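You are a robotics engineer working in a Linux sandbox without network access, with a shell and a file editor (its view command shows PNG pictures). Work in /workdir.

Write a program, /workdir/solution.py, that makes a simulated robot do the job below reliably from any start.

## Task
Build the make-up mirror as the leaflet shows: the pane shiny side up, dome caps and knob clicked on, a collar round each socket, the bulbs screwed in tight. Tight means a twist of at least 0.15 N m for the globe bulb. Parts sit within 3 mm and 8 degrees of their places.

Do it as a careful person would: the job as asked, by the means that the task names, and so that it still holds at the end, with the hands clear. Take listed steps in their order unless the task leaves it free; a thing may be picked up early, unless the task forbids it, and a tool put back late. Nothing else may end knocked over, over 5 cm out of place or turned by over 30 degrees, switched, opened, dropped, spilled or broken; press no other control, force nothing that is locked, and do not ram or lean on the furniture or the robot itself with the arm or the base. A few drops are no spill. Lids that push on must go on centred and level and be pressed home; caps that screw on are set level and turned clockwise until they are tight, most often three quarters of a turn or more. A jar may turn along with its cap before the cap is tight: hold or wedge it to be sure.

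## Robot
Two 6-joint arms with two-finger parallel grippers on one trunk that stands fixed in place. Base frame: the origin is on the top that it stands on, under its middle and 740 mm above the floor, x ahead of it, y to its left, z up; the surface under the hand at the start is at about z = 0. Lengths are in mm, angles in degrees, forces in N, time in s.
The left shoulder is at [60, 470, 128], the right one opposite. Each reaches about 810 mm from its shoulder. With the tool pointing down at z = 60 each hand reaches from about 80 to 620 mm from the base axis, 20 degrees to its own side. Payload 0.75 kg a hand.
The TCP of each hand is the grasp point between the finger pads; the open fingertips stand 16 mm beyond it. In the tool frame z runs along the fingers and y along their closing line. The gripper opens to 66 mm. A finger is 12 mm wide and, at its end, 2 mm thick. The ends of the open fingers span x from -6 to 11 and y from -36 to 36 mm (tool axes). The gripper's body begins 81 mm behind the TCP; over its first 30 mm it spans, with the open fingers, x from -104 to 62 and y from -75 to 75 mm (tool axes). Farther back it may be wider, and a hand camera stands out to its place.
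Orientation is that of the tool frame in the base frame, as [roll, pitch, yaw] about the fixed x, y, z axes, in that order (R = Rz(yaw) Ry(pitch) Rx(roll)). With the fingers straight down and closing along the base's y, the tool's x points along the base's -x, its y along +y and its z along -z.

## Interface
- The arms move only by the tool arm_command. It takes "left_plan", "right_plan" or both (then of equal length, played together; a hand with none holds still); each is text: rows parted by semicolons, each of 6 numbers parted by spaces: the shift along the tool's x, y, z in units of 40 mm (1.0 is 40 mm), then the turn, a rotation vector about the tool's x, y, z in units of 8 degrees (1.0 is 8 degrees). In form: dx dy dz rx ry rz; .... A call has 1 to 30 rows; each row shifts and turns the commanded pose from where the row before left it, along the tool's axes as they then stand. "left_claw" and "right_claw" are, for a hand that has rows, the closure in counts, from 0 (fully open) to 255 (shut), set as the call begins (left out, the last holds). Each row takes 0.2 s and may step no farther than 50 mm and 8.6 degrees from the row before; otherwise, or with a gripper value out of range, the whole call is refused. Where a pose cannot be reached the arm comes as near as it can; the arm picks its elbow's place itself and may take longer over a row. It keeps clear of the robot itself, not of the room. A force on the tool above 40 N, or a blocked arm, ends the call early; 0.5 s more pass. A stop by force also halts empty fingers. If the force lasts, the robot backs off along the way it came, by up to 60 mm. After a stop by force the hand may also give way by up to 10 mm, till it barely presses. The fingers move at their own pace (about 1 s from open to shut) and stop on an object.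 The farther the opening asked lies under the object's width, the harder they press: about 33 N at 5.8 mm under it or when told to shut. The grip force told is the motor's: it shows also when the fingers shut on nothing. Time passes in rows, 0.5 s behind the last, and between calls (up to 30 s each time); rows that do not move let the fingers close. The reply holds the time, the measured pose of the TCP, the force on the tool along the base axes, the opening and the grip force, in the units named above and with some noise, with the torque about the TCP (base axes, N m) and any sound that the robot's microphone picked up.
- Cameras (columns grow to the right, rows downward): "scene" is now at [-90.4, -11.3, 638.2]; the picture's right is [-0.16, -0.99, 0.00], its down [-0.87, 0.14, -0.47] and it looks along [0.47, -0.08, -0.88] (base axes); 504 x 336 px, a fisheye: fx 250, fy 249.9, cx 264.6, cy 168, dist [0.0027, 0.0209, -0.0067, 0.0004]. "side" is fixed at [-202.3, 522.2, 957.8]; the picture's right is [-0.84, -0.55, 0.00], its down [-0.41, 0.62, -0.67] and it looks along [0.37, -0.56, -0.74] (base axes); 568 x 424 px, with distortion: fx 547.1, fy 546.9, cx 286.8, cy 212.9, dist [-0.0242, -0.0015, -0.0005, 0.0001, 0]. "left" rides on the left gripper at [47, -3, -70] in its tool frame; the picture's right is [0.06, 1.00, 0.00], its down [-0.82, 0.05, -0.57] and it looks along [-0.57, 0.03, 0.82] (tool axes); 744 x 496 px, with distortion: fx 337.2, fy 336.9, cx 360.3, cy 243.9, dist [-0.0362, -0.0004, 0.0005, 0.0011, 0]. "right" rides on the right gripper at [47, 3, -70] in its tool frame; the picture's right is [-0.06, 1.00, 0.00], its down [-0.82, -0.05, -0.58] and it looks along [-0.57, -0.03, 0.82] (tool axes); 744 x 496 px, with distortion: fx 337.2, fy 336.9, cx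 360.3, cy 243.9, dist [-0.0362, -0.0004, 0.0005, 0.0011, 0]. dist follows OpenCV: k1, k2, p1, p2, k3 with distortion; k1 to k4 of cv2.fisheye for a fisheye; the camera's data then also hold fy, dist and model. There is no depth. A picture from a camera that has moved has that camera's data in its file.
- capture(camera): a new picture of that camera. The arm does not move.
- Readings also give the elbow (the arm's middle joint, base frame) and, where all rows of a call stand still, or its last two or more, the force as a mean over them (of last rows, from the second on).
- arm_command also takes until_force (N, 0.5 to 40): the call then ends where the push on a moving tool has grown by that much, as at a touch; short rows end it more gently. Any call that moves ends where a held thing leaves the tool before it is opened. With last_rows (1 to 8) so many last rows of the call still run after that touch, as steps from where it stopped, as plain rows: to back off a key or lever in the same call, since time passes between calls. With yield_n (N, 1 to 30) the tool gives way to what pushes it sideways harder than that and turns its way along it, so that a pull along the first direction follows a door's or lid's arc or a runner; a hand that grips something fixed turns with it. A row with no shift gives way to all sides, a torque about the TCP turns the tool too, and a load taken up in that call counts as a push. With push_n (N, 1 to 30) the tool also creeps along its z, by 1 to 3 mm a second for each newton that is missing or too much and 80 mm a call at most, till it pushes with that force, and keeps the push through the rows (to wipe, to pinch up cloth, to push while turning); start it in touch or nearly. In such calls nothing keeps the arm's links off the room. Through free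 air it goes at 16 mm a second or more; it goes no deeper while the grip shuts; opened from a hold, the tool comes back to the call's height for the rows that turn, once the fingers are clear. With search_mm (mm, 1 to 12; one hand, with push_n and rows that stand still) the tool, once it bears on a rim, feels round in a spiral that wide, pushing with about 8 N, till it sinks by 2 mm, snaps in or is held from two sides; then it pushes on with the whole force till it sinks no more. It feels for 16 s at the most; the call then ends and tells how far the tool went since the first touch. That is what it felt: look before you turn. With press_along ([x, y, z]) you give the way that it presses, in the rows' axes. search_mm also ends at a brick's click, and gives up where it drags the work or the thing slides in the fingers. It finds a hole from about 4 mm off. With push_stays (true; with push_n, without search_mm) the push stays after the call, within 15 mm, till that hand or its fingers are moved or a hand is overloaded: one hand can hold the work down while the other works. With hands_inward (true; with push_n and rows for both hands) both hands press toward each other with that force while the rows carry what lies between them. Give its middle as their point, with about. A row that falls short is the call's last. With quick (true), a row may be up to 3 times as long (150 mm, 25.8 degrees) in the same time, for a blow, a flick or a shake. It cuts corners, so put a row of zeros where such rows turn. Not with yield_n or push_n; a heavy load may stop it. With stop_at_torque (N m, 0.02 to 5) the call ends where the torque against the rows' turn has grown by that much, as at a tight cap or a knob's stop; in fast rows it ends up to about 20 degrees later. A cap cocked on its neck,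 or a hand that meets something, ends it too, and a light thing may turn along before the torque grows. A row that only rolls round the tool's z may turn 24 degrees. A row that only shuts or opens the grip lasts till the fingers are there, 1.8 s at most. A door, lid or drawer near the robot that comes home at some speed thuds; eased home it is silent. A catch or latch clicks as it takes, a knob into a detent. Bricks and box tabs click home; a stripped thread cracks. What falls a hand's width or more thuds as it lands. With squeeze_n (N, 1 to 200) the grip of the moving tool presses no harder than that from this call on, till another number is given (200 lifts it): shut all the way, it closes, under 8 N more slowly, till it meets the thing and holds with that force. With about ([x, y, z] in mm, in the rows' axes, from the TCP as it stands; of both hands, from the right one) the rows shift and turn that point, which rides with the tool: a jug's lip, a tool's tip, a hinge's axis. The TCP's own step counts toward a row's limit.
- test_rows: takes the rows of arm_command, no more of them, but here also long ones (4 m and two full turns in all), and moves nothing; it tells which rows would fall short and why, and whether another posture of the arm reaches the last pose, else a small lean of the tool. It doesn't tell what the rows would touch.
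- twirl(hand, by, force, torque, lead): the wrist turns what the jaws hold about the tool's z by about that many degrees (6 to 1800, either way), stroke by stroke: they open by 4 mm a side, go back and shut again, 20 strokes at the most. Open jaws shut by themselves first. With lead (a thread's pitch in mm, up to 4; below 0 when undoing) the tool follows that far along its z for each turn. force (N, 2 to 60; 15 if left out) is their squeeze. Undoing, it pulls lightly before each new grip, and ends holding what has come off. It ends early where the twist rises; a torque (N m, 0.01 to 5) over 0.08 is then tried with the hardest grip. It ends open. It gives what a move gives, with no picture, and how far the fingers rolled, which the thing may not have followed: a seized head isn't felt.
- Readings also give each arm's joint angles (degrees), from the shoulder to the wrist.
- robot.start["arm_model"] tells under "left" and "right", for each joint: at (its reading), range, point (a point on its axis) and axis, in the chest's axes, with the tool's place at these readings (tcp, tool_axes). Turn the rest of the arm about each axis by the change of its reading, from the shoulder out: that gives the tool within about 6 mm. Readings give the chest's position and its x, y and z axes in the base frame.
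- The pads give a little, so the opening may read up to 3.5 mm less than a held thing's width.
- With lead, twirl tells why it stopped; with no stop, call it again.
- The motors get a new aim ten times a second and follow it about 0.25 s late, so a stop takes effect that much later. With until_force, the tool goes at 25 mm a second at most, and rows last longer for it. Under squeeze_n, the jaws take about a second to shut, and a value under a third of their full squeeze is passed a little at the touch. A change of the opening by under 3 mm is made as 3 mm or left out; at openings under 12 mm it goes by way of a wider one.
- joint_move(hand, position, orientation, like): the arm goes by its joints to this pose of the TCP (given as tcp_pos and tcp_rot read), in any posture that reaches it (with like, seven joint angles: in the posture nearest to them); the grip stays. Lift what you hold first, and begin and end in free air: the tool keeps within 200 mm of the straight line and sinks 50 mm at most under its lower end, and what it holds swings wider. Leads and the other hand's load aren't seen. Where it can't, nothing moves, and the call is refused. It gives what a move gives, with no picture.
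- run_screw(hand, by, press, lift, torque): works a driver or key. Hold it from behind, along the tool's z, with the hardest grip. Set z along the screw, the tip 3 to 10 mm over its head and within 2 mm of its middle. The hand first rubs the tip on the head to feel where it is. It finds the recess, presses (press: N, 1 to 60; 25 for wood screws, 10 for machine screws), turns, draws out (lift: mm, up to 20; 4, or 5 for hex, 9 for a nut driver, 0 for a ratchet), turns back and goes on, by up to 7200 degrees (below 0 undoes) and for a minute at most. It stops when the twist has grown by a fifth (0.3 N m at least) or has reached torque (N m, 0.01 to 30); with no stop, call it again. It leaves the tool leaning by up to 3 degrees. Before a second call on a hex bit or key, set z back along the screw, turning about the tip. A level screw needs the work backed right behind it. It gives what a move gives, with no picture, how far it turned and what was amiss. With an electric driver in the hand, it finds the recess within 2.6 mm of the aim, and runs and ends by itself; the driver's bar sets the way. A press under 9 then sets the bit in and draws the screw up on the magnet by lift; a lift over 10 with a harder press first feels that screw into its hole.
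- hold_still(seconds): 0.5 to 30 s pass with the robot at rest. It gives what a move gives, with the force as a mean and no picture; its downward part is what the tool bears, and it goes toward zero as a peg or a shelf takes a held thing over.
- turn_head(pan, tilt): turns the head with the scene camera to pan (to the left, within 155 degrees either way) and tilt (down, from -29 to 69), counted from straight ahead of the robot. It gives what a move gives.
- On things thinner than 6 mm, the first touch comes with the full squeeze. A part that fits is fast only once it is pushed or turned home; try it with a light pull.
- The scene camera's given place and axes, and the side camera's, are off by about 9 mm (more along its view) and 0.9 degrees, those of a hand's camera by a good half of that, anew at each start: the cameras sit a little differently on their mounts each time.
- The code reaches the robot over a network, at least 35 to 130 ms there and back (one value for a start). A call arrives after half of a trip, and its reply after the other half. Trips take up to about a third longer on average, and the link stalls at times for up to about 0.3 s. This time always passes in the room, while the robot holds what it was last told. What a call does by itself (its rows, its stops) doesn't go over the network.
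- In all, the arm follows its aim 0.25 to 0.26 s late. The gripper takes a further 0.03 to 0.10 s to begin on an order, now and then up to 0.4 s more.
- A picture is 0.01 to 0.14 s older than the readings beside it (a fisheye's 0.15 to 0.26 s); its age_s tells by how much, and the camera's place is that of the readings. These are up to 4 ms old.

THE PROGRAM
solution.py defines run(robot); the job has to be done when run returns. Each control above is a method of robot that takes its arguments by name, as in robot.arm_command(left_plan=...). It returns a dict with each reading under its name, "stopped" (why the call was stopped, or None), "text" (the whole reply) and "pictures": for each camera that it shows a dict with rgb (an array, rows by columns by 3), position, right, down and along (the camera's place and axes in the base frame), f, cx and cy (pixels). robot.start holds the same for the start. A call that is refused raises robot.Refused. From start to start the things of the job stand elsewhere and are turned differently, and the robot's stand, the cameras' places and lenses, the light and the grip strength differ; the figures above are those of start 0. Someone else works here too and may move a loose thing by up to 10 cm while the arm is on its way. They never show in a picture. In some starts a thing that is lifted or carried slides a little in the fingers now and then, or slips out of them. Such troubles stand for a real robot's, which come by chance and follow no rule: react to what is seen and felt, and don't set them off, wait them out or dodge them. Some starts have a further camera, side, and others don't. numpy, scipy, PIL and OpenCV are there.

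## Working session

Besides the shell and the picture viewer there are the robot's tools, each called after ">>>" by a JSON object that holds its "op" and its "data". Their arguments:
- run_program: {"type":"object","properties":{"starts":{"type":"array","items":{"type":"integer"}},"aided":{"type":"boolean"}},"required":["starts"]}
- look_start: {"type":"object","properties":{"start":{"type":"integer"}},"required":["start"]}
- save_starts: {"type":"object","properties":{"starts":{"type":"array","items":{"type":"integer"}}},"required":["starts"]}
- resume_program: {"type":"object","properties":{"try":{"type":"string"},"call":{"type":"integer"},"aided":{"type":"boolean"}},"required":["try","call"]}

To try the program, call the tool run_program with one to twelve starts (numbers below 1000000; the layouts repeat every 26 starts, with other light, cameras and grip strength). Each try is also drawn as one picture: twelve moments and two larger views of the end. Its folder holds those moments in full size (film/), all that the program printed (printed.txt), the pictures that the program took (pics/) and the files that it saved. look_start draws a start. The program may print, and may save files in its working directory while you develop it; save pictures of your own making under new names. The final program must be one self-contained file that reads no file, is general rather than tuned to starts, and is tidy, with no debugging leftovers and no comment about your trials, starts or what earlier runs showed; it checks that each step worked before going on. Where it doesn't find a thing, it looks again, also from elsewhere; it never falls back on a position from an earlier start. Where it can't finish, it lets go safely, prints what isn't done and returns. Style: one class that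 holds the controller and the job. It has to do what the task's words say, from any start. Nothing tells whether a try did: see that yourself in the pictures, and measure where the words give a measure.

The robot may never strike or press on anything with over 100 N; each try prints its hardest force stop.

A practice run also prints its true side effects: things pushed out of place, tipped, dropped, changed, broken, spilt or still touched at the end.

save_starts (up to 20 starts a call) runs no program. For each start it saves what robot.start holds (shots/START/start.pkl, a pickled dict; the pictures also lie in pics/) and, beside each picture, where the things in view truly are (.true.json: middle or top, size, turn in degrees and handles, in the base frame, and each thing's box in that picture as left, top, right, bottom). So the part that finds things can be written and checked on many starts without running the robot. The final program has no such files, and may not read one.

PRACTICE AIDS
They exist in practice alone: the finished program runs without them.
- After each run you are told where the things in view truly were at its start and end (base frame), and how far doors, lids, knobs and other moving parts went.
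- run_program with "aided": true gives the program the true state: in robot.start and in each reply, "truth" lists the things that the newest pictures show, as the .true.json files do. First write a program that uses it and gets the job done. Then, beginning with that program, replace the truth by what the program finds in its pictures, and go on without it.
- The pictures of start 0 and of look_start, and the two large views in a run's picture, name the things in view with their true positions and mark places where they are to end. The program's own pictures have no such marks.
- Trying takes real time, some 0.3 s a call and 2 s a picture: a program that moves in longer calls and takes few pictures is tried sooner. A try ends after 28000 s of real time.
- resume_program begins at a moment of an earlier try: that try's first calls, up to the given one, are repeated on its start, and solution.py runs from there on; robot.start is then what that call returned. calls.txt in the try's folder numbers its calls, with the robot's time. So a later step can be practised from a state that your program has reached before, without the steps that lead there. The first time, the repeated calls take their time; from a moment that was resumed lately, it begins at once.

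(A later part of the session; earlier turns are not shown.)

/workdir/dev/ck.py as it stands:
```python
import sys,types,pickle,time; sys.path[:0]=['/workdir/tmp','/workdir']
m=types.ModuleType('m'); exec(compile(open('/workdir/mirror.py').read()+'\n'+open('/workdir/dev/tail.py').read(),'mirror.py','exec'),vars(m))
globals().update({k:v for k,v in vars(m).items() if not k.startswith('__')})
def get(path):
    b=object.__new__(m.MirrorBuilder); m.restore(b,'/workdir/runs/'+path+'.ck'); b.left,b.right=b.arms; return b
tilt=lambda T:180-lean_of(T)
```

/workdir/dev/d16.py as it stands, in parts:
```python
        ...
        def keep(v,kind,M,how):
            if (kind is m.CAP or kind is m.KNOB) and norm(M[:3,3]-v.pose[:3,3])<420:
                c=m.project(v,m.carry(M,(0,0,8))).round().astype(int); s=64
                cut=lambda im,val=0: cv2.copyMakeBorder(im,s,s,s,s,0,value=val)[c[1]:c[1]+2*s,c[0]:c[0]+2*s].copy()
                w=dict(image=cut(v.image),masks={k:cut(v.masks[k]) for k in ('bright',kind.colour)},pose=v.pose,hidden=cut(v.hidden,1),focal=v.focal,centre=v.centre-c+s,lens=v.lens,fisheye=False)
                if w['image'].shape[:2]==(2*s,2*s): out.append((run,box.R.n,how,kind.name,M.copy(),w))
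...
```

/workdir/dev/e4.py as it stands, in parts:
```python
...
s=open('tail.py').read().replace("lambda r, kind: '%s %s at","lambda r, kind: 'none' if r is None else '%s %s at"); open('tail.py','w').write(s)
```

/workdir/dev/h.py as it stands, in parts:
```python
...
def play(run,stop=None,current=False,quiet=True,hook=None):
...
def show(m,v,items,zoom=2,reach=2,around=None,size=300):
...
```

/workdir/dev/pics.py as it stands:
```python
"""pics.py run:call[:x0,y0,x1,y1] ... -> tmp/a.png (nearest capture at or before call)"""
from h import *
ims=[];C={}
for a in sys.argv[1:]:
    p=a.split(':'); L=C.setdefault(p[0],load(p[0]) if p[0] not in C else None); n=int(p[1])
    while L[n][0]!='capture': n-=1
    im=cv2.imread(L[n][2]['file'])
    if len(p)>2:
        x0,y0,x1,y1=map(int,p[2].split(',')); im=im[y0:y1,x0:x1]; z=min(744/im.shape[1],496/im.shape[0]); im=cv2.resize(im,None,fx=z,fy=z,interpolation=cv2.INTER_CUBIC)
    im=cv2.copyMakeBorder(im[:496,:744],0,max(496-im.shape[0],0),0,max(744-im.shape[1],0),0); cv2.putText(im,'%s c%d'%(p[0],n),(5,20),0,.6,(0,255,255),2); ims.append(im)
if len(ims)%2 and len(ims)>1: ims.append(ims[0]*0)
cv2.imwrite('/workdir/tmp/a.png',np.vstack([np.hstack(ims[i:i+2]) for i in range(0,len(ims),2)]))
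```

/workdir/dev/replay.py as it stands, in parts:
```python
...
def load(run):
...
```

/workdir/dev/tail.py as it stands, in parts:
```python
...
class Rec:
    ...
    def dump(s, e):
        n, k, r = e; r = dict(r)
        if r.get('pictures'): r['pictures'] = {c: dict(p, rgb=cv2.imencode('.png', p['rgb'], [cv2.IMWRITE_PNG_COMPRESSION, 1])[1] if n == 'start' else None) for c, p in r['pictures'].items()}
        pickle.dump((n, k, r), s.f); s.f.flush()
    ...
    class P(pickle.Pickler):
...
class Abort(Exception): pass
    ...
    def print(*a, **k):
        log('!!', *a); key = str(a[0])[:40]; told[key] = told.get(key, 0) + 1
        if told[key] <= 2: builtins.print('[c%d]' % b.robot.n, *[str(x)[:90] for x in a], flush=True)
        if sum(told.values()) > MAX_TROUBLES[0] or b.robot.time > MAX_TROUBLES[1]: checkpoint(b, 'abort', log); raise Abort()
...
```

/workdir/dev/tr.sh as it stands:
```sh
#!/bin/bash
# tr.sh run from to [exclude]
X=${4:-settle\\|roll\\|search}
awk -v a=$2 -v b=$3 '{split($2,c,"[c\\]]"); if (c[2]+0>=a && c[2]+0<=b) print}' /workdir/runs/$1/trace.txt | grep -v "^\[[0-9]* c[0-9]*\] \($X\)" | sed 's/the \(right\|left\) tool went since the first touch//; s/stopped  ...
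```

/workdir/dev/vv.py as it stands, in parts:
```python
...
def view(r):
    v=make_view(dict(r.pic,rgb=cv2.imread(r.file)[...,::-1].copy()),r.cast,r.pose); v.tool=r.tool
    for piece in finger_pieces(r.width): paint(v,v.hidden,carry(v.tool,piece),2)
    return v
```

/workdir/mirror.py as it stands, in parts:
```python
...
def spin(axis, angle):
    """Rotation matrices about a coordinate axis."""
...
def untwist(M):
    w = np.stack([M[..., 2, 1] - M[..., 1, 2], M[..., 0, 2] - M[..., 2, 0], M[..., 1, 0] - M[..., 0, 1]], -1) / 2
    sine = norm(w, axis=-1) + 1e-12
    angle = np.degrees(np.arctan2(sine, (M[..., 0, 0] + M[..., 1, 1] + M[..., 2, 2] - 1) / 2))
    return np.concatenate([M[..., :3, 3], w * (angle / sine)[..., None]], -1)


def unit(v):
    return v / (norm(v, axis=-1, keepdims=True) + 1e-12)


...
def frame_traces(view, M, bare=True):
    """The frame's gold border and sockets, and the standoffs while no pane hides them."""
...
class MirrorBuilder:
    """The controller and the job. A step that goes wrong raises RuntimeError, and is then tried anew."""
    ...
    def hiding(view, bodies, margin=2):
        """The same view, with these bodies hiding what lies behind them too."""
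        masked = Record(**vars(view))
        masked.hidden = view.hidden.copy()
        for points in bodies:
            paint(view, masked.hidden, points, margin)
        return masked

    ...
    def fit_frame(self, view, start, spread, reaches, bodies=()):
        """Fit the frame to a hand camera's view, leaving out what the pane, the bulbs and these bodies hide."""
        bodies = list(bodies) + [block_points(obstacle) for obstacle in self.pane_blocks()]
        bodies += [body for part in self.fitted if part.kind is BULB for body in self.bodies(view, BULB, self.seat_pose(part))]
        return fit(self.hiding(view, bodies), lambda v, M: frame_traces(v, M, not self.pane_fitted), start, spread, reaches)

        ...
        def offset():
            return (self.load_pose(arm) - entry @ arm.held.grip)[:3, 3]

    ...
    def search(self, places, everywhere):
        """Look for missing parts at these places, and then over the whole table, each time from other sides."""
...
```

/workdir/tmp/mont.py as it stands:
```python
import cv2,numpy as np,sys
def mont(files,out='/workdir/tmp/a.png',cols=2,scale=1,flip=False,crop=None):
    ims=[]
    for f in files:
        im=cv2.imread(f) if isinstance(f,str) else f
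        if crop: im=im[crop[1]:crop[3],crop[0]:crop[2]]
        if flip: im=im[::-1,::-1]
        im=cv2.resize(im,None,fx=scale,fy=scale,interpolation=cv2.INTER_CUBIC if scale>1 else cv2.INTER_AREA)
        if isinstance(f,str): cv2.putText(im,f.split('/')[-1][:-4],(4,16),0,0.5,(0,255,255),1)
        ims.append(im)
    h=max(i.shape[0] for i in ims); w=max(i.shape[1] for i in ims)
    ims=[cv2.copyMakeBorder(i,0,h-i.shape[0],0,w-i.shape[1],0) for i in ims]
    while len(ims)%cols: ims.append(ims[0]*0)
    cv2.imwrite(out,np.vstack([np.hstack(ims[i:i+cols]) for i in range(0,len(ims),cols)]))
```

>>> {"op": "run_program", "data": {"starts": [38,44,87,88]}}

```text
start 38: the program ran to its end; ended at 1697 s after 865 calls; force stops 0; side effects: none; picture: runs/028_start38/film.png
truly, at the start (base frame, mm): mirror frame middle [337.0, 148.0, 31.0], turned -91.0 degrees; mirror pane middle [462.0, 492.0, 33.0], turned -93.0 degrees; socket collar middle [215.0, -182.0, 8.0], turned 159.0 degrees; socket collar middle [686.0, -235.0, 8.0], turned 117.0 degrees; socket collar middle [315.0, -168.0, 8.0], turned 105.0 degrees; socket collar middle [370.0, -350.0, 8.0], turned 3.0 degrees; socket collar middle [128.0, 33.0, 8.0], turned -120.0 degrees; socket collar middle [310.0, -110.0, 8.0], turned -101.0 degrees; dome cap middle [327.0, 466.0, 8.0], turned 37.0 degrees; dome cap middle [265.0, 477.0, 8.0], turned -94.0 degrees; dome cap middle [220.0, 539.0, 8.0], turned -11.0 degrees; dome cap middle [486.0, 359.0, 8.0], turned -60.0 degrees; dimmer knob middle [335.0, 398.0, 9.0], turned -31.0 degrees; globe bulb middle [393.0, -96.0, 48.0], turned -90.0 degrees; globe bulb middle [83.0, -268.0, 18.0], turned -167.0 degrees; globe bulb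 middle [266.0, -356.0, 18.0], turned 12.0 degrees
truly, at the end (base frame, mm): mirror frame middle [337.0, 148.0, 31.0], turned -91.0 degrees; mirror pane middle [355.0, 148.0, 51.0], turned -90.0 degrees; socket collar middle [419.0, 277.0, 40.0], turned 100.0 degrees; socket collar middle [338.0, 277.0, 40.0], turned 9.0 degrees; socket collar middle [416.0, 17.0, 40.0], turned 104.0 degrees; socket collar middle [256.0, 19.0, 40.0], turned 43.0 degrees; socket collar middle [258.0, 279.0, 40.0], turned 179.0 degrees; socket collar middle [336.0, 18.0, 40.0], turned -100.0 degrees; dome cap middle [285.0, 214.0, 61.0], turned -17.0 degrees; dome cap middle [284.0, 82.0, 61.0], turned -155.0 degrees; dome cap middle [426.0, 81.0, 61.0], turned -150.0 degrees; dome cap middle [427.0, 213.0, 61.0], turned -81.0 degrees; dimmer knob middle [239.0, 149.0, 44.0], turned -19.0 degrees; globe bulb middle [338.0, 278.0, 74.0], turned -172.0 degrees; globe bulb middle [416.0, 17.0, 74.0], turned -174.0 degrees; globe bulb middle [418.0, 277.0, 74.0], turned -39.0 degrees
[c258] no way is found to take a collar and fit it
[c474] the bulb is no longer where it was
[c865] The mirror is built.

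start 44: the program ran to its end; ended at 738 s after 399 calls; force stops 0; side effects: none; picture: runs/028_start44/film.png
truly, at the start (base frame, mm): mirror frame middle [320.0, 17.0, 31.0], turned -86.0 degrees; mirror pane middle [426.0, 322.0, 33.0], turned -98.0 degrees; socket collar middle [274.0, -241.0, 8.0], turned -168.0 degrees; socket collar middle [127.0, -321.0, 8.0], turned -85.0 degrees; socket collar middle [421.0, -534.0, 8.0], turned -86.0 degrees; socket collar middle [194.0, -440.0, 8.0], turned 46.0 degrees; socket collar middle [-26.0, -342.0, 8.0], turned 135.0 degrees; socket collar middle [218.0, -218.0, 8.0], turned -19.0 degrees; dome cap middle [167.0, 254.0, 8.0], turned -86.0 degrees; dome cap middle [237.0, 234.0, 8.0], turned 70.0 degrees; dimmer knob middle [89.0, 68.0, 9.0], turned 44.0 degrees; globe bulb middle [0.0, -132.0, 18.0], turned -123.0 degrees; globe bulb middle [201.0, -332.0, 18.0], turned 178.0 degrees; globe bulb middle [315.0, -519.0, 18.0], turned 81.0 degrees; globe bulb middle [417.0, -246.0, 48.0], turned -90.0 degrees; globe bulb middle [494.0, -366.0, 18.0], turned 0.0 degrees
truly, at the end (base frame, mm): mirror frame middle [320.0, 17.0, 31.0], turned -86.0 degrees; mirror pane middle [338.0, 19.0, 51.0], turned -86.0 degrees; socket collar middle [249.0, -119.0, 40.0], turned -148.0 degrees; socket collar middle [232.0, 142.0, 40.0], turned -175.0 degrees; socket collar middle [409.0, -108.0, 40.0], turned -25.0 degrees; socket collar middle [311.0, 147.0, 40.0], turned -63.0 degrees; socket collar middle [-26.0, -342.0, 8.0], turned 135.0 degrees; socket collar middle [330.0, -112.0, 40.0], turned -19.0 degrees; dome cap middle [272.0, -53.0, 61.0], turned 45.0 degrees; dome cap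 middle [263.0, 79.0, 61.0], turned 60.0 degrees; dimmer knob middle [222.0, 10.0, 44.0], turned 40.0 degrees; globe bulb middle [0.0, -132.0, 18.0], turned -123.0 degrees; globe bulb middle [201.0, -332.0, 18.0], turned 178.0 degrees; globe bulb middle [315.0, -519.0, 18.0], turned 81.0 degrees; globe bulb middle [494.0, -366.0, 18.0], turned 0.0 degrees; globe bulb middle [605.0, -383.0, 18.0], turned -128.0 degrees
[c148] the left arm was stopped: stopped in row 6 (left hand): the held thing left the tool; the 
[c177] the left arm stays 4 mm off its goal
[c289] the right camera cannot be brought to look at [ -37. -348.    8.]
[c289] no way is found to take a collar and fit it
[c395] the right camera cannot be brought to look at [ -39. -347.    7.]
[c395] no way is found to take a collar and fit it

start 87: the program ran to its end; ended at 1503 s after 787 calls; force stops 0; side effects: none; picture: runs/028_start87/film.png
truly, at the start (base frame, mm): mirror frame middle [346.0, -27.0, 31.0], turned -88.0 degrees; mirror pane middle [369.0, 302.0, 33.0], turned -79.0 degrees; socket collar middle [161.0, -153.0, 8.0], turned -11.0 degrees; socket collar middle [239.0, -293.0, 8.0], turned 127.0 degrees; socket collar middle [232.0, -508.0, 8.0], turned -91.0 degrees; socket collar middle [103.0, -217.0, 8.0], turned -122.0 degrees; socket collar middle [83.0, -334.0, 8.0], turned -155.0 degrees; socket collar middle [320.0, -502.0, 8.0], turned 50.0 degrees; dome cap middle [132.0, 132.0, 8.0], turned 131.0 degrees; dome cap middle [44.0, 122.0, 8.0], turned -154.0 degrees; dimmer knob middle [202.0, 382.0, 9.0], turned 53.0 degrees; globe bulb middle [589.0, -399.0, 18.0], turned -180.0 degrees; globe bulb middle [393.0, -370.0, 48.0], turned -90.0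 degrees; globe bulb middle [418.0, -555.0, 18.0], turned -132.0 degrees; globe bulb middle [467.0, -296.0, 48.0], turned -90.0 degrees; globe bulb middle [202.0, -396.0, 18.0], turned -72.0 degrees
truly, at the end (base frame, mm): mirror frame middle [346.0, -27.0, 31.0], turned -89.0 degrees; mirror pane middle [364.0, -26.0, 51.0], turned -88.0 degrees; socket collar middle [269.0, -160.0, 40.0], turned -12.0 degrees; socket collar middle [350.0, -157.0, 40.0], turned 136.0 degrees; socket collar middle [343.0, 103.0, 40.0], turned 169.0 degrees; socket collar middle [263.0, 101.0, 40.0], turned 126.0 degrees; socket collar middle [423.0, 106.0, 40.0], turned 34.0 degrees; socket collar middle [429.0, -156.0, 40.0], turned 30.0 degrees; dome cap middle [291.0, 37.0, 61.0], turned 49.0 degrees; dome cap middle [295.0, -95.0, 61.0], turned -99.0 degrees; dome cap middle [437.0, -91.0, 61.0], turned -60.0 degrees; dome cap middle [433.0, 41.0, 61.0], turned 8.0 degrees; dimmer knob middle [248.0, -30.0, 44.0], turned -151.0 degrees; globe bulb middle [263.0, 101.0, 74.0], turned -105.0 degrees; globe bulb middle [269.0, -159.0, 74.0], turned -36.0 degrees; globe bulb middle [343.0, 103.0, 74.0], turned 161.0 degrees
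[c281] no way is found to take a collar and fit it
[c708] the bulb is no longer where it was
[c787] The mirror is built.

start 88: the program ran to its end; ended at 2016 s after 1073 calls; force stops 0; side effects: none; picture: runs/028_start88/film.png
truly, at the start (base frame, mm): mirror frame middle [317.0, 181.0, 31.0], turned -90.0 degrees; mirror pane middle [467.0, 465.0, 33.0], turned -88.0 degrees; socket collar middle [311.0, -171.0, 8.0], turned -109.0 degrees; socket collar middle [138.0, -3.0, 8.0], turned -16.0 degrees; socket collar middle [175.0, -334.0, 8.0], turned -139.0 degrees; socket collar middle [291.0, -101.0, 8.0], turned 135.0 degrees; socket collar middle [500.0, -15.0, 8.0], turned 76.0 degrees; socket collar middle [141.0, -85.0, 8.0], turned 126.0 degrees; dome cap middle [98.0, 172.0, 8.0], turned -18.0 degrees; dome cap middle [504.0, 361.0, 8.0], turned -56.0 degrees; dome cap middle [461.0, 614.0, 8.0], turned 147.0 degrees; dome cap middle [382.0, 603.0, 8.0], turned 176.0 degrees; dimmer knob middle [141.0, 298.0, 9.0], turned 82.0 degrees; globe bulb middle [393.0, -96.0, 48.0], turned -90.0 degrees; globe bulb middle [269.0, -255.0, 18.0], turned -158.0 degrees; globe bulb middle [691.0, -275.0, 18.0], turned -6.0 degrees
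truly, at the end (base frame, mm): mirror frame middle [316.0, 181.0, 31.0], turned -90.0 degrees; mirror pane middle [335.0, 181.0, 51.0], turned -89.0 degrees; socket collar middle [317.0, 52.0, 40.0], turned 157.0 degrees; socket collar middle [236.0, 310.0, 40.0], turned -66.0 degrees; socket collar middle [397.0, 52.0, 40.0], turned -9.0 degrees; socket collar middle [237.0, 50.0, 40.0], turned 115.0 degrees; socket collar middle [396.0, 312.0, 40.0], turned 96.0 degrees; socket collar middle [316.0, 311.0, 40.0], turned 134.0 degrees; dome cap middle [264.0, 115.0, 61.0], turned -59.0 degrees; dome cap middle [405.0, 248.0, 61.0], turned -45.0 degrees; dome cap middle [406.0, 116.0, 61.0], turned 88.0 degrees; dome cap middle [263.0, 247.0, 61.0], turned 106.0 degrees; dimmer knob middle [218.0, 181.0, 44.0], turned 82.0 degrees; globe bulb middle [397.0, 52.0, 74.0], turned -74.0 degrees; globe bulb middle [317.0, 51.0, 74.0], turned -150.0 degrees; globe bulb middle [237.0, 51.0, 74.0], turned -96.0 degrees
[c245] no way is found to take a collar and fit it
[c571] the bulb cannot be laid down here
[c656] the bulb is not seen to stand in its socket
[c662] the bulb is no longer where it was
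[c672] the left arm stays 7 mm off its goal
[c679] the left arm stays 7 mm off its goal
[c754] the bulb does not enter its seat
[c816] the bulb is not seen to stand in its socket
[c818] the bulb is no longer where it was
[c829] the bulb is not seen well in the fingers
[c832] the bulb is not seen well in the fingers
[c1073] The mirror is built.
```

```bash
cd /workdir/dev; for r in 38 87 88; do grep -h "drag plan" ../runs/028_start$r/trace.txt | awk '{k=$5; if(!(k in b) || $(NF-1)<b[k]){b[k]=$(NF-1); l[k]=$0}} END{for(k in l) print l[k]}' | cut -c1-130; done; W=150 ./tr.sh 028_start88 560 860 'settle\|roll\|search\|measure_frame\|glance\|tighten\|track' | head -120
```

```text
[846 c464] drag plan bulb [ 396.6  -101.88   65.97] right 22.5 14 [ 1.03 60.99  0.  ] 3.4132628270847527 0.0
[355 c205] drag plan knob [340.36 392.58  -0.09] left 12 7 [-46.32  27.75   0.  ] 5.609658684740843 16.0
[175 c103] drag plan dome cap [332.07 460.95  -0.26] left 9 7 [ 0.9  53.99  0.  ] 4.37452245550491 8.0
[760 c427] drag plan bulb [ 423.58 -543.05   23.2 ] right 22.5 14 [-60.96  -2.27   0.  ] 3.3788947222535697 8.0
[397 c228] drag plan knob [190.47 380.37   0.36] left 12 7 [-53.97  -1.93   0.  ] 7.621485324216284 32.0
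[182 c100] drag plan dome cap [216.69 294.4   -0.36] left 9 7 [53.97  1.85  0.  ] 4.145052593192979 8.0
[699 c396] drag plan bulb [ 277.26 -251.02   23.83] right 22.5 14 [-61.    -0.05   0.  ] 2.3999093669129445 0.0
[342 c203] drag plan knob [131.85 296.81  -0.14] left 12 7 [-0.05 54.    0.  ] 9.741856516494188 8.0
[183 c109] drag plan dome cap [495.08 360.33  -0.26] left 9 7 [-27.02 -46.75   0.  ] 5.165190258615501 8.0
[c560] measure_globe [ 0.1 0.21 91.97] h 91.9
[c561] screw_in DONE
[c561] plan bulb right at [ 407. -363. 24.] lean 72 tilt 8 cost 10.5 relay [130. -60. 22.5]
[c568] pick True w 43.3
[c571] measure_grip [ 4.24 -0.08 7.74] [ 0.85 0.32 -0.42]
[c571] !! the bulb cannot be laid down here
[c574] measure_grip [ 4.28 -0.12 7.69] [ 0.85 0.32 -0.43]
[c577] press 1.5 [ 21.29 -106.39 27.22] F [1.57 3.03 0.7 ] w 43.3 
[c580] plan bulb left at [248. -64. 24.] lean 72 tilt 16 cost 6.6 
[c588] pick True w 43.3
[c590] measure_grip [3.87 0.1 7.72] [-0.79 -0.03 -0.61]
[c600] press 3 [ -0.18 0.28 106.94] F [ 1.98 -1.81 6.78] w 43.3 
[c605] press 3 [ -0.08 0.61 106.94] F [-1.45 0.76 6.41] w 43.3 
[c610] press 3 [ -0.08 -0.3 106.85] F [ 1.41 -0.99 7.1 ] w 43.3 
[c614] press 3 [ 0.18 1.01 106.86] F [-0.42 -0.68 6.68] w 43.3 
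[c622] press 3 [ -1. 0.08 106.95] F [ 0.9 -0.94 6.66] w 43.3 
[c627] press 3 [ 0.8 0.4 107.06] F [0.03 0.07 6.47] w 43.3 
[c636] press 3 [ -0.83 0.98 106.66] F [ 1.76 -1.37 6.54] w 43.3 
[c642] press 3 [ -0.67 -1.16 106.96] F [ 3.18 -2.41 7.38] w 43.3 
[c648] press 3 [ 0.47 1.14 106.65] F [ 1.8 -1.75 6.32] w 43.3 
[c649] press 4 {'search_mm': 4} [ -6.35 -2.11 102.86] F [ 1.12 -0.42 8.21] w 43.3 : [-6.6, -3.5, -4.0]
[c651] insert DONE seat 1
[c651] screwing_stance left seat 1 cost 3.7 -160..160
[c656] !! the bulb is not seen to stand in its socket
[c656] plan bulb left at [188. 411. 22.] lean 102 tilt 32 cost 12.1 relay [330. 600. 22.5]
[c658] pick False w 65.9
[c658] plan bulb left at [187. 410. 23.] lean 69 tilt 32 cost 11.8 relay [330. 600. 22.5]
[c660] pick False w 65.9
[c660] plan bulb left at [187. 411. 23.] lean 78 tilt 32 cost 11.5 relay [330. 600. 22.5]
[c662] !! the bulb is no longer where it was
[c665] plan bulb left at [187. 410. 22.] lean 67 tilt 24 cost 11.8 relay [510. 600. 22.5]
[c672] !! the left arm stays 7 mm off its goal
[c673] plan bulb left at [187. 410. 23.] lean 69 tilt 24 cost 14.2 relay [330. 600. 22.5]
[c679] !! the left arm stays 7 mm off its goal
[c680] plan bulb right at [ 522. -214. 22.] lean 99 tilt 8 cost 12.3 relay [250. -60. 22.5]
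[c689] pick True w 43.3
[c691] measure_grip [ 4.23 -0.08 7.15] [ 0.94 0.34 -0.01]
[c694] press 1.5 [ 23.57 -106.68 30.04] F [-0.21 -0.43 2.38] w 43.3 
[c697] plan bulb left at [249. -57. 24.] lean 70 tilt 16 cost 6.8 
[c705] pick True w 43.3
[c707] measure_grip [ 4.35 -0.03 7.05] [-0.79 -0. -0.61]
[c714] press 3 [ -0.19 0.36 106.79] F [-1.13 0.62 6.27] w 43.3 
[c718] press 3 [ -0.22 -0.35 107.01] F [-0.42 -0.14 6.57] w 43.3 
[c722] press 3 [ 0.12 -0.82 107.3 ] F [ 1.38 -1.44 6.55] w 43.3 
[c726] press 3 [ 0.2 1.05 106.69] F [-0.18 -0.38 6.28] w 43.3 
[c732] press 3 [ -1.12 -0.23 106.82] F [ 0.99 -0.14 6.33] w 43.3 
[c736] press 3 [ 0.73 -0.97 106.99] F [-0.56 0.08 5.96] w 43.3 
[c741] press 3 [ -0.6 0.96 106.59] F [ 1.15 -0.78 6.77] w 43.3 
[c745] press 3 [ -0.58 -0.46 106.8 ] F [ 2.29 -2.26 6.61] w 43.3 
[c753] press 3 [ 0.49 1.69 106.89] F [-0.77 -0.23 6.44] w 43.3 
[c754] press 4 {'search_mm': 4} [ 4.2 6.31 106.4 ] F [-1.05 1.05 8.11] w 43.3 : [3.9, 4.5, -0.5]
[c754] !! the bulb does not enter its seat
[c757] measure_grip [3.37 0.3 7.32] [-0.86 0. -0.5 ]
[c759] measure_grip [3.57 0.15 7.1 ] [-0.85 -0.01 -0.52]
[c764] press 3 [ 0.22 -0.15 107.04] F [-1. 0.59 6.86] w 43.3 
[c771] press 3 [ -0.19 -0.27 107.04] F [-0.88 0.25 6.43] w 43.3 
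[c777] press 3 [ -0.48 -0.58 107.04] F [1.05 0.44 6.85] w 43.3 
[c782] press 3 [ 1.04 1.89 107.11] F [ 0.88 -1.36 7.03] w 43.3 
[c788] press 3 [ -1.11 0.24 106.85] F [ 0.95 -1.86 7.02] w 43.3 
[c792] press 3 [ 0.62 0.64 107.03] F [ 1.28 -1.89 6.94] w 43.3 
[c798] press 3 [ -0.51 1.88 106.82] F [-1.39 0.72 6.76] w 43.3 
[c802] press 3 [ -0.77 -0.91 107.13] F [ 0.61 -2.57 6.86] w 43.3 
[c808] press 3 [ 1.09 0.65 107.05] F [-0.62 0.79 6.77] w 43.3 
[c809] press 4 {'search_mm': 4} [ -4.45 0.69 101.97] F [ 0.81 -0.01 8.28] w 43.3 : [-5.4, 0.0, -5.2]
[c811] insert DONE seat 2
[c811] screwing_stance left seat 2 cost 3.7 -160..160
[c816] !! the bulb is not seen to stand in its socket
[c816] plan bulb left at [187. 410. 23.] lean 69 tilt 31 cost 10.8 relay [510. 600. 22.5]
[c818] !! the bulb is no longer where it was
[c821] plan bulb left at [184. 442. 22.] lean 69 tilt 28 cost 9.3 relay [330. 600. 22.5]
[c827] pick True w 44.9
[c829] !! the bulb is not seen well in the fingers
[c832] !! the bulb is not seen well in the fingers
[c835] !! the bulb is not seen well in the fingers
[c838] !! the bulb is not seen well in the fingers
[c841] !! the bulb is not seen well in the fingers
[c844] measure_grip [6.39 0.17 9.67] [-0.31 0.49 -0.82]
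[c847] press 1.5 [ 61.41 288.6 28.91] F [-5.16 -3.04 0.11] w 43.3 
[c850] plan bulb left at [165. 374. 22.] lean 70 tilt 28 cost 9.9 relay [350. 520. 22.5]
[c856] pick True w 44.1
[c858] measure_grip [5.18 0.3 8.27] [-0.5 0.45 -0.74]
```

```bash
cd /workdir/dev; OMP_NUM_THREADS=1 python pics.py 028_start88:590 028_start88:653 028_start88:757 028_start88:813; cd ../runs; grep -h -B12 "insert DONE" 02[0-8]_start*/trace.txt >/dev/null; cat > ../dev/d24.py <<'EOF'
import glob,re,numpy as np
rows=[]
for f in sorted(glob.glob('/workdir/runs/02[0-9]_start*/trace.txt')):
    kind=None; grip=None; n=0; arm=None
    for l in open(f):
        w=l.split()
        if len(w)<3: continue
        if w[2]=='plan' and len(w)>4: kind=w[3]; arm='left' if ' left ' in l else 'right'
        if w[2]=='measure_grip': grip=[float(x) for x in re.findall(r'-?\d+\.\d*',l.split('measure_grip')[1])]; n=0
        if w[2]=='press' and w[3]=='3': n+=1
        if kind=='bulb' and (w[2]=='insert' or 'does not enter' in l) and grip: rows.append((f.split('/')[3],w[1],arm,np.degrees(np.arctan2(-grip[3],-grip[5])),n))
S=np.array([(r[3],r[4]) for r in rows])
for a in range(15,70,5):
    k=S[(S[:,0]>=a)&(S[:,0]<a+5),1]; print(a,len(k),np.bincount(k.astype(int),minlength=10) if len(k) else '')
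print([r for r in rows if r[4]>=6])
EOF
python ../dev/d24.py
```

```text
15 2 [0 1 0 1 0 0 0 0 0 0]
20 0 
25 1 [0 1 0 0 0 0 0 0 0 0]
30 29 [ 0 26  1  2  0  0  0  0  0  0]
35 181 [  0 151  14  16   0   0   0   0   0   0]
40 4 [0 3 1 0 0 0 0 0 0 0]
45 34 [ 0 21  4  9  0  0  0  0  0  0]
50 30 [ 0 15  3  7  0  0  0  0  0  5]
55 3 [0 0 0 2 0 0 0 0 0 1]
60 3 [0 2 1 0 0 0 0 0 0 0]
65 0 
[('023_start78', 'c721]', 'right', np.float64(53.930590100419), 9), ('026_start27', 'c1000]', 'right', np.float64(53.930590100419), 9), ('028_start88', 'c651]', 'left', np.float64(52.32640666016955), 9), ('028_start88', 'c754]', 'left', np.float64(52.32640666016955), 9), ('028_start88', 'c811]', 'left', np.float64(58.543176642444756), 9), ('028_start88', 'c1040]', 'left', np.float64(52.67447951689393), 9)]
```

View /workdir/tmp/a.png

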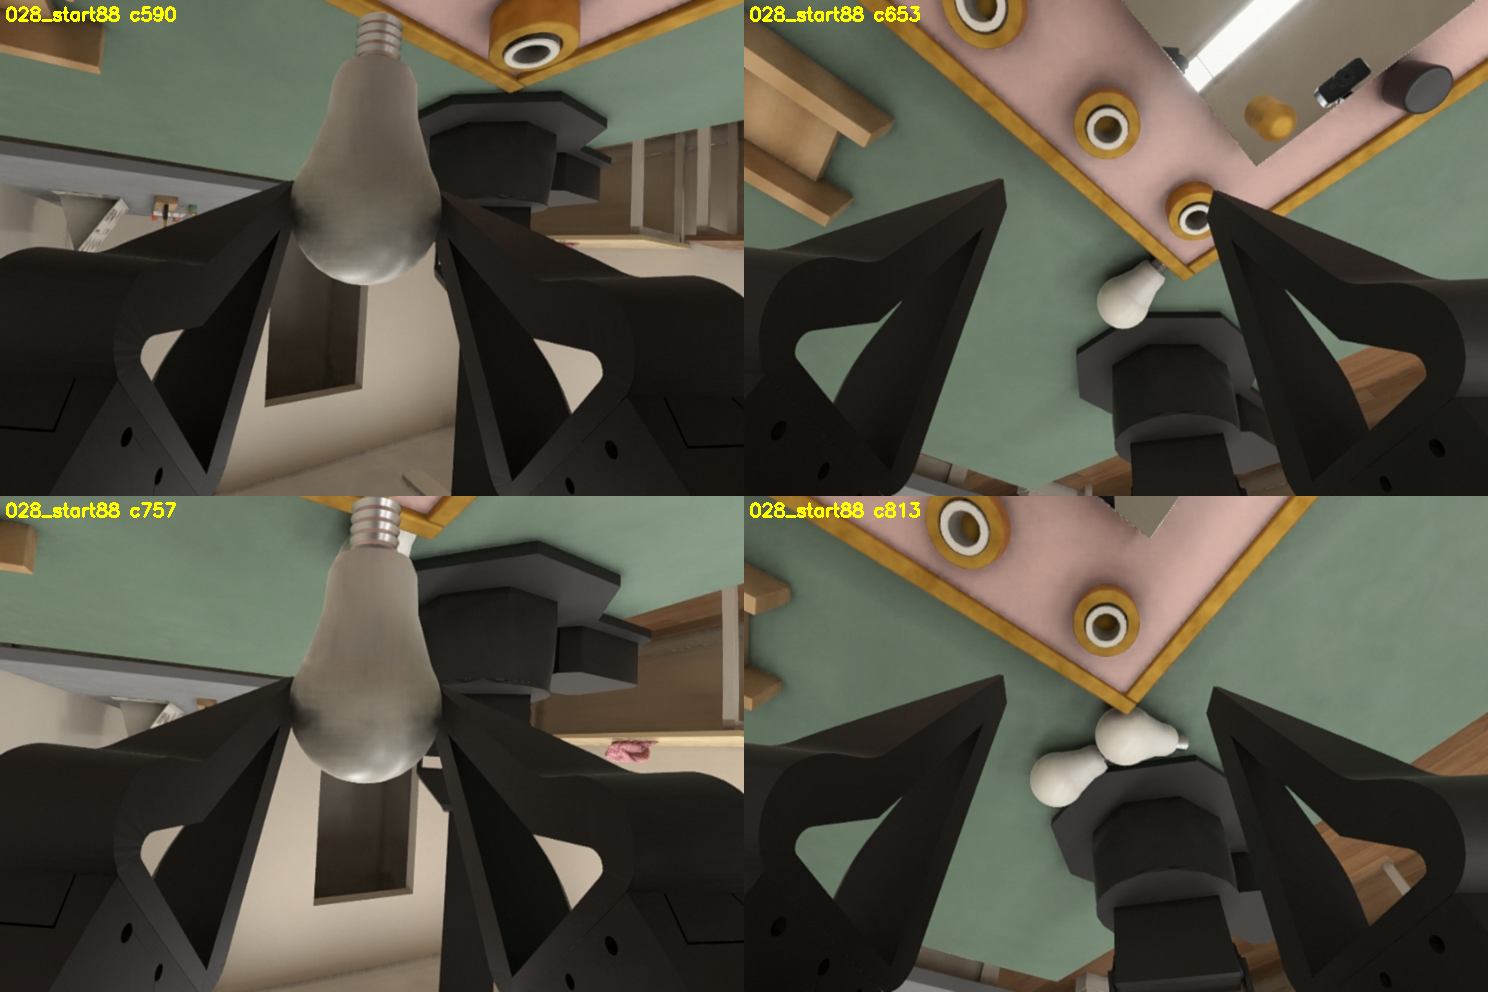

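```bash
cd /workdir/dev; X='settle\|roll\|search \|glance\|tighten\|track\|press 3'; W=130 ./tr.sh 023_start78 660 728 "$X" | tail -12; W=130 ./tr.sh 026_start27 940 1006 "$X" | tail -12;  W=130 ./tr.sh 028_start88 970 1046 "$X" | tail -12; W=130 ./tr.sh 028_start88 556 812 "$X" | grep measure_frame; cat > d25.py <<'EOF'
import glob,re,numpy as np
Z=[]
for f in sorted(glob.glob('/workdir/runs/02[0-9]_start*/trace.txt')):
    kind=None; last=None
    for l in open(f):
        w=l.split()
        if len(w)<3: continue
        if w[2]=='plan' and len(w)>4: kind=w[3]
        if w[2]=='press': 
            a=re.search(r'\[([^\]]*)\] F',l.split(']',1)[1]); last=[float(x) for x in a.group(1).split()]
        if kind=='bulb' and w[2]=='insert' and last and last[2]>90: Z.append(last); last=None
Z=np.array(Z); print(len(Z),np.percentile(Z[:,2],[0,1,5,50,95,98,100])); print(np.sort(Z[:,2])[-10:], np.sort(np.hypot(Z[:,0],Z[:,1]))[-10:].round(1))
EOF
python d25.py
```

```text
[c661] measure_globe [-0.16 0.26 91.59] h 91.2
[c662] screw_in DONE
[c662] plan bulb right at [ 559. -437. 24.] lean 73 tilt 16 cost 5.3 
[c668] pick True w 43.4
[c670] measure_grip [ 4. -0.1 9.2] [-0.81 0. -0.59]
[c670] measure_frame [ 334.24 -128.1 -0.12] -90.31
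[c721] press 4 {'search_mm': 4} [ 3.3 -8.42 89.1 ] F [0.06 0.32 7.44] w 43.4 : [1.3, -9.2, -18.2] 5 (right hand): it sank and bear
[c721] !! the bulb does not enter its seat
[c724] measure_grip [ 2.32 -0.06 10.08] [-0.99 0.01 -0.14]
[c724] measure_frame [ 334.42 -128.1 -0.04] -90.35
[c724] insert DONE seat 5
[c726] measure_grip [ 2.31 -0.23 9.95] [-0.99 0. -0.14]
[c1000] press 4 {'search_mm': 4} [ 1.34 3.34 105.4 ] F [0.27 1.82 7.58] w 43.4 : [0.1, 1.3, -0.9]
[c1000] !! the bulb does not enter its seat
[c1003] measure_grip [ 3.65 -0.13 7.08] [-0.88 0.01 -0.47]
[c1003] measure_frame [341.6 101.15 -0.08] -90.09
[c1005] measure_grip [ 3.77 -0.08 6.99] [-0.88 0.01 -0.48]
[c1005] measure_frame [341.6 101.15 0. ] -90.09
[c976] press 1.5 [ 21.52 -108.75 29.3 ] F [-0.38 -1.34 1.37] w 43.3 
[c979] plan bulb left at [251. -60. 24.] lean 69 tilt 16 cost 6.6 
[c988] pick True w 43.3
[c990] measure_grip [ 4.23 -0.01 7.92] [-0.8 -0.01 -0.61]
[c990] measure_frame [309.25 179.93 0.02] -90.05
[c1038] press 4 {'search_mm': 4} [ -2.33 -1.3 100.01] F [-0.07 1. 7.79] w 43.3 : [-3.8, -2.0, -7.0] 5 (left hand): it sank and bea
[c1040] insert DONE seat 2
[c1040] screwing_stance left seat 2 cost 3.6 -160..160
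[c1042] measure_frame [308.21 179.81 0.06] -89.65
[c1042] measure_globe [ -0.06 -0.12 100.06] h 100.0
[c1044] measure_frame [308.07 179.97 0.03] -89.64
[c1044] measure_globe [ 0.17 -0.21 100.1 ] h 100.1
[c560] measure_frame [309.41 179.56 0.08] -90.00
[c590] measure_frame [309.05 179.32 0.27] -89.85
[c653] measure_frame [308.4 179.39 0.14] -89.97
[c707] measure_frame [309.04 179.21 0.17] -89.93
[c757] measure_frame [309.04 179.21 0. ] -89.93
[c759] measure_frame [309.04 179.21 0. ] -89.93
274 [ 98.61    98.9006  99.166   99.94   101.6685 102.1202 102.86  ]
[101.93 101.97 102.05 102.05 102.18 102.34 102.41 102.47 102.54 102.86] [3.4 3.5 3.7 3.9 4.3 4.4 4.5 4.5 5.1 6.7]
```

```bash
cd /workdir/dev; cat replay.py | head -30; cat > d26.py <<'EOF'
from ck import *
from replay import load
import glob,re,collections
R=[]
for f in sorted(glob.glob('/workdir/runs/02[0-9]_start*/trace.txt')):
    run=f.split('/')[3]; L=load(run); kind=None; P=[]
    for l in open(f):
        w=l.split()
        if len(w)<3: continue
        c=int(w[1][1:-1])
        if w[2]=='plan' and len(w)>4: kind=w[3]; arm='left' if ' left ' in l else 'right'
        if w[2]=='measure_grip': grip=[float(x) for x in re.findall(r'-?\d+\.\d*',l.split('measure_grip')[1])]; P=[]
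        if w[2]=='press' and w[3] in '34':
            a=re.search(r'\[([^\]]*)\] F',l.split(']',1)[1]); p=np.array([float(x) for x in a.group(1).split()])
            r=L[c][2]
            if arm+'_tcp_rot' not in r: continue
            ro,pi,ya=r[arm+'_tcp_rot']; T=spin(2,ya)@spin(1,pi)@spin(0,ro); fw=unit(-T[:2,0]) if abs(T[2,0])<.99 else 0
            if w[3]=='3': P.append([p[:2]@fw,p[:2]@(-fw[1],fw[0]),p[2]])
            last=[p[:2]@fw,p[:2]@(-fw[1],fw[0]),p[2]]
        if w[2]=='insert' and P: R.append((kind,arm,np.degrees(np.arctan2(-grip[3],-grip[5])),P,last)); P=[]
pickle.dump(R,open('/workdir/tmp/pecks.pkl','wb'))
for kind in 'dome','knob','collar','bulb':
  for arm in 'left','right':
    for a in range(-60,70,10):
        S=[r for r in R if r[0]==kind and r[1]==arm and a<=r[2]<a+10]
        if len(S)<3: continue
        E=np.array([r[4] for r in S]); n=np.array([len(r[3]) for r in S])
        print(kind,arm,a,len(S),'first %.2f'%(n==1).mean(),'>3: %d'%(n>3).sum(),'final fw,side',E[:,:2].mean(0),E[:,:2].std(0))
EOF
OMP_NUM_THREADS=1 python d26.py
```

```text
import sys,pickle,glob,cv2,numpy as np; sys.path[:0]=['/workdir/tmp','/workdir']
from mont import mont
np.set_printoptions(precision=2,suppress=True,linewidth=200)
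def load(run):
    f=open(f'/workdir/runs/{run}/log.pkl','rb'); L=[]
    while True:
        try: L.append(pickle.load(f))
        except EOFError: break
    pics=sorted(glob.glob(f'/workdir/runs/{run}/pics/*.png'),key=lambda p:int(p.split('/')[-1].split('_')[0]))
    n=sum(e[0]=='capture' for e in L); pics=pics[len(pics)-n:]; i=0
    for name,k,r in L:
        if name=='capture': r['file']=pics[i]; i+=1
        if name=='start':
            for p in r.get('pictures',{}).values(): p['rgb']=cv2.imdecode(p['rgb'],1)
    return L
class End(BaseException): pass
class Replay:
    class Refused(Exception): pass
    def __init__(s,run,stop=None): s.L=load(run); s.start=s.L[0][2]; s.n=0; s.time=0; s.pics=0; s.stop=stop
    def __getattr__(s,name):
        def g(**k):
            s.n+=1
            if s.n>=len(s.L) or s.n==s.stop: raise End('end')
            n,kk,r=s.L[s.n]
            if name=='arm_command' and n=='capture': s.n-=1; return s.cmd
            while name=='capture' and n=='arm_command' and s.n+1<len(s.L): s.n+=1; s.cmd=r; n,kk,r=s.L[s.n]
            if n=='arm_command': s.cmd=r
            if n!=name: raise End(f'diverged at {s.n}: {name} vs {n}')
            if 'refused' in r: raise s.Refused(r['refused'])
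            s.time=r.get('time',s.time); s.last=r
dome left -60 5 first 0.80 >3: 1 final fw,side [-0.16 -0.  ] [0.54 0.37]
dome left -50 7 first 0.86 >3: 0 final fw,side [-0.53  0.07] [0.48 0.36]
dome left -40 21 first 0.81 >3: 1 final fw,side [14.62 15.53] [69.11 69.33]
dome left -30 15 first 0.67 >3: 2 final fw,side [-0.55 -0.04] [0.84 1.01]
dome left -20 13 first 0.85 >3: 0 final fw,side [-0.31  0.11] [0.75 0.45]
dome left -10 48 first 0.79 >3: 2 final fw,side [ 0.97 -4.62] [ 7.28 31.85]
dome left 0 74 first 0.84 >3: 8 final fw,side [-0.02  0.11] [0.58 0.59]
dome left 10 6 first 0.67 >3: 0 final fw,side [20.7  76.34] [ 45.18 169.32]
dome left 20 3 first 0.67 >3: 0 final fw,side [ 0.49 -0.07] [0.31 0.43]
dome left 30 5 first 0.80 >3: 0 final fw,side [ 0.86 -0.03] [0.27 0.33]
knob left -40 4 first 0.25 >3: 0 final fw,side [-0.58  0.25] [0.68 0.73]
knob left -30 4 first 0.50 >3: 1 final fw,side [0.38 0.03] [0.53 0.39]
knob left -10 20 first 0.85 >3: 1 final fw,side [0.27 0.09] [0.57 0.77]
knob left 0 14 first 0.71 >3: 1 final fw,side [-13.3  -12.71] [49.06 45.  ]
knob left 20 3 first 0.67 >3: 0 final fw,side [0.96 0.5 ] [0.15 0.5 ]
collar left -40 3 first 1.00 >3: 0 final fw,side [-0.09 -0.04] [0.44 0.2 ]
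collar left -30 8 first 0.75 >3: 0 final fw,side [-0.04 -0.05] [0.54 0.37]
collar left -20 15 first 0.73 >3: 0 final fw,side [ 0.37 -0.37] [0.44 0.43]
collar left -10 16 first 0.62 >3: 1 final fw,side [ 0.3  -0.16] [0.58 0.64]
collar left 0 14 first 0.43 >3: 1 final fw,side [ 0.69 -0.3 ] [1.02 1.12]
collar left 10 18 first 0.33 >3: 2 final fw,side [ 1.37 -0.  ] [0.93 0.71]
collar left 20 9 first 0.22 >3: 2 final fw,side [1.17 0.26] [0.87 0.48]
collar left 30 5 first 0.00 >3: 3 final fw,side [ 1.25 -0.31] [0.61 0.92]
collar left 40 7 first 0.29 >3: 0 final fw,side [1.36 1.02] [1.22 0.95]
collar right -50 5 first 0.80 >3: 0 final fw,side [-0.56  0.25] [0.61 0.44]
collar right -40 21 first 0.76 >3: 0 final fw,side [-0.68  0.07] [1.01 0.44]
collar right -30 12 first 0.67 >3: 0 final fw,side [-0.68  0.02] [0.82 0.93]
collar right -20 20 first 0.70 >3: 0 final fw,side [-0.31  0.14] [0.76 0.81]
collar right -10 22 first 0.55 >3: 0 final fw,side [0.19 0.26] [0.62 0.58]
collar right 0 88 first 0.56 >3: 8 final fw,side [ 0.76 -0.11] [0.77 0.68]
collar right 10 10 first 0.60 >3: 0 final fw,side [1.79 0.1 ] [0.69 0.6 ]
collar right 20 4 first 0.75 >3: 0 final fw,side [2.47 0.3 ] [0.44 0.55]
collar right 30 4 first 0.75 >3: 0 final fw,side [ 2.75 -0.19] [0.72 0.63]
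bulb left 30 60 first 0.80 >3: 0 final fw,side [0.49 0.04] [0.8  0.86]
bulb left 40 11 first 0.55 >3: 0 final fw,side [0.59 0.11] [0.67 0.73]
bulb left 50 3 first 0.00 >3: 3 final fw,side [0.31 4.23] [1.56 1.92]
bulb right 30 144 first 0.90 >3: 0 final fw,side [0.73 0.01] [0.66 0.48]
bulb right 40 22 first 0.82 >3: 0 final fw,side [ 1.25 -0.29] [1.12 0.61]
bulb right 50 27 first 0.56 >3: 0 final fw,side [ 1.34 -0.3 ] [0.98 0.92]
bulb right 60 3 first 0.67 >3: 0 final fw,side [ 1.32 -0.5 ] [1.3  0.46]
```

```bash
cd /workdir/dev; cat > d27.py <<'EOF'
from h import *
run=sys.argv[1]; C=list(map(int,sys.argv[2:])); out=[]; keep=[]
def hook(m,box):
    f=m.MirrorBuilder.measure_frame
    def g(s,view,bodies=()):
        F=s.frame.copy(); r=f(s,view,bodies)
        if view.n in C:
            arm=view.arm; seen=s.fit_frame(view,F,(1.5, 1.5, 0.6, 0.15, 0.15, 0.4), (12, 7, 4, 2, 2),bodies)
            out.append((view.n,arm.q.round(),arm.offset.round(1),seen.count,seen.visible,seen.share,m.untwist(inv(F)@seen.pose)))
            keep.append((view.n,{k:x for k,x in vars(view).items() if k!='arm'},F,list(bodies)))
            v=s.hiding(view,list(bodies))
            ims.append(np.hstack([show(m,v,[(lambda v,M:m.frame_traces(v,M,False),M)],zoom=2)[:300,500:1300] for M in (F,seen.pose)]))
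        return r
    m.MirrorBuilder.measure_frame=g
ims=[]
play(run,stop=max(C)+1,hook=hook)
for o in out: print(*o)
pickle.dump(keep,open('/workdir/tmp/low.pkl','wb'))
cv2.imwrite('/workdir/tmp/a.png',np.vstack(ims))
EOF
OMP_NUM_THREADS=1 timeout 570 python d27.py 028_start88 590 707 990
```

```text
590 [ -42.   24.   89.   18.  117. -158.] [ 0.   0.   0.2 -1.5 -0.6 -3.4] 53 64 0.828125 [ 0.23 -0.35  0.27 -0.05  0.09  0.15]
707 [ -42.   24.   89.   18.  117. -158.] [ 0.   0.   0.2 -1.5 -0.6 -3.4] 53 62 0.8548387096774194 [ 0.18  0.64  0.17 -0.06  0.1   0.04]
990 [ -65.    8.  114.   29.  104. -146.] [ 0.   0.   0.2 -1.5 -0.6 -3.4] 24 24 1.0 [-0.07  0.    0.02 -0.03  0.   -0.15]
```

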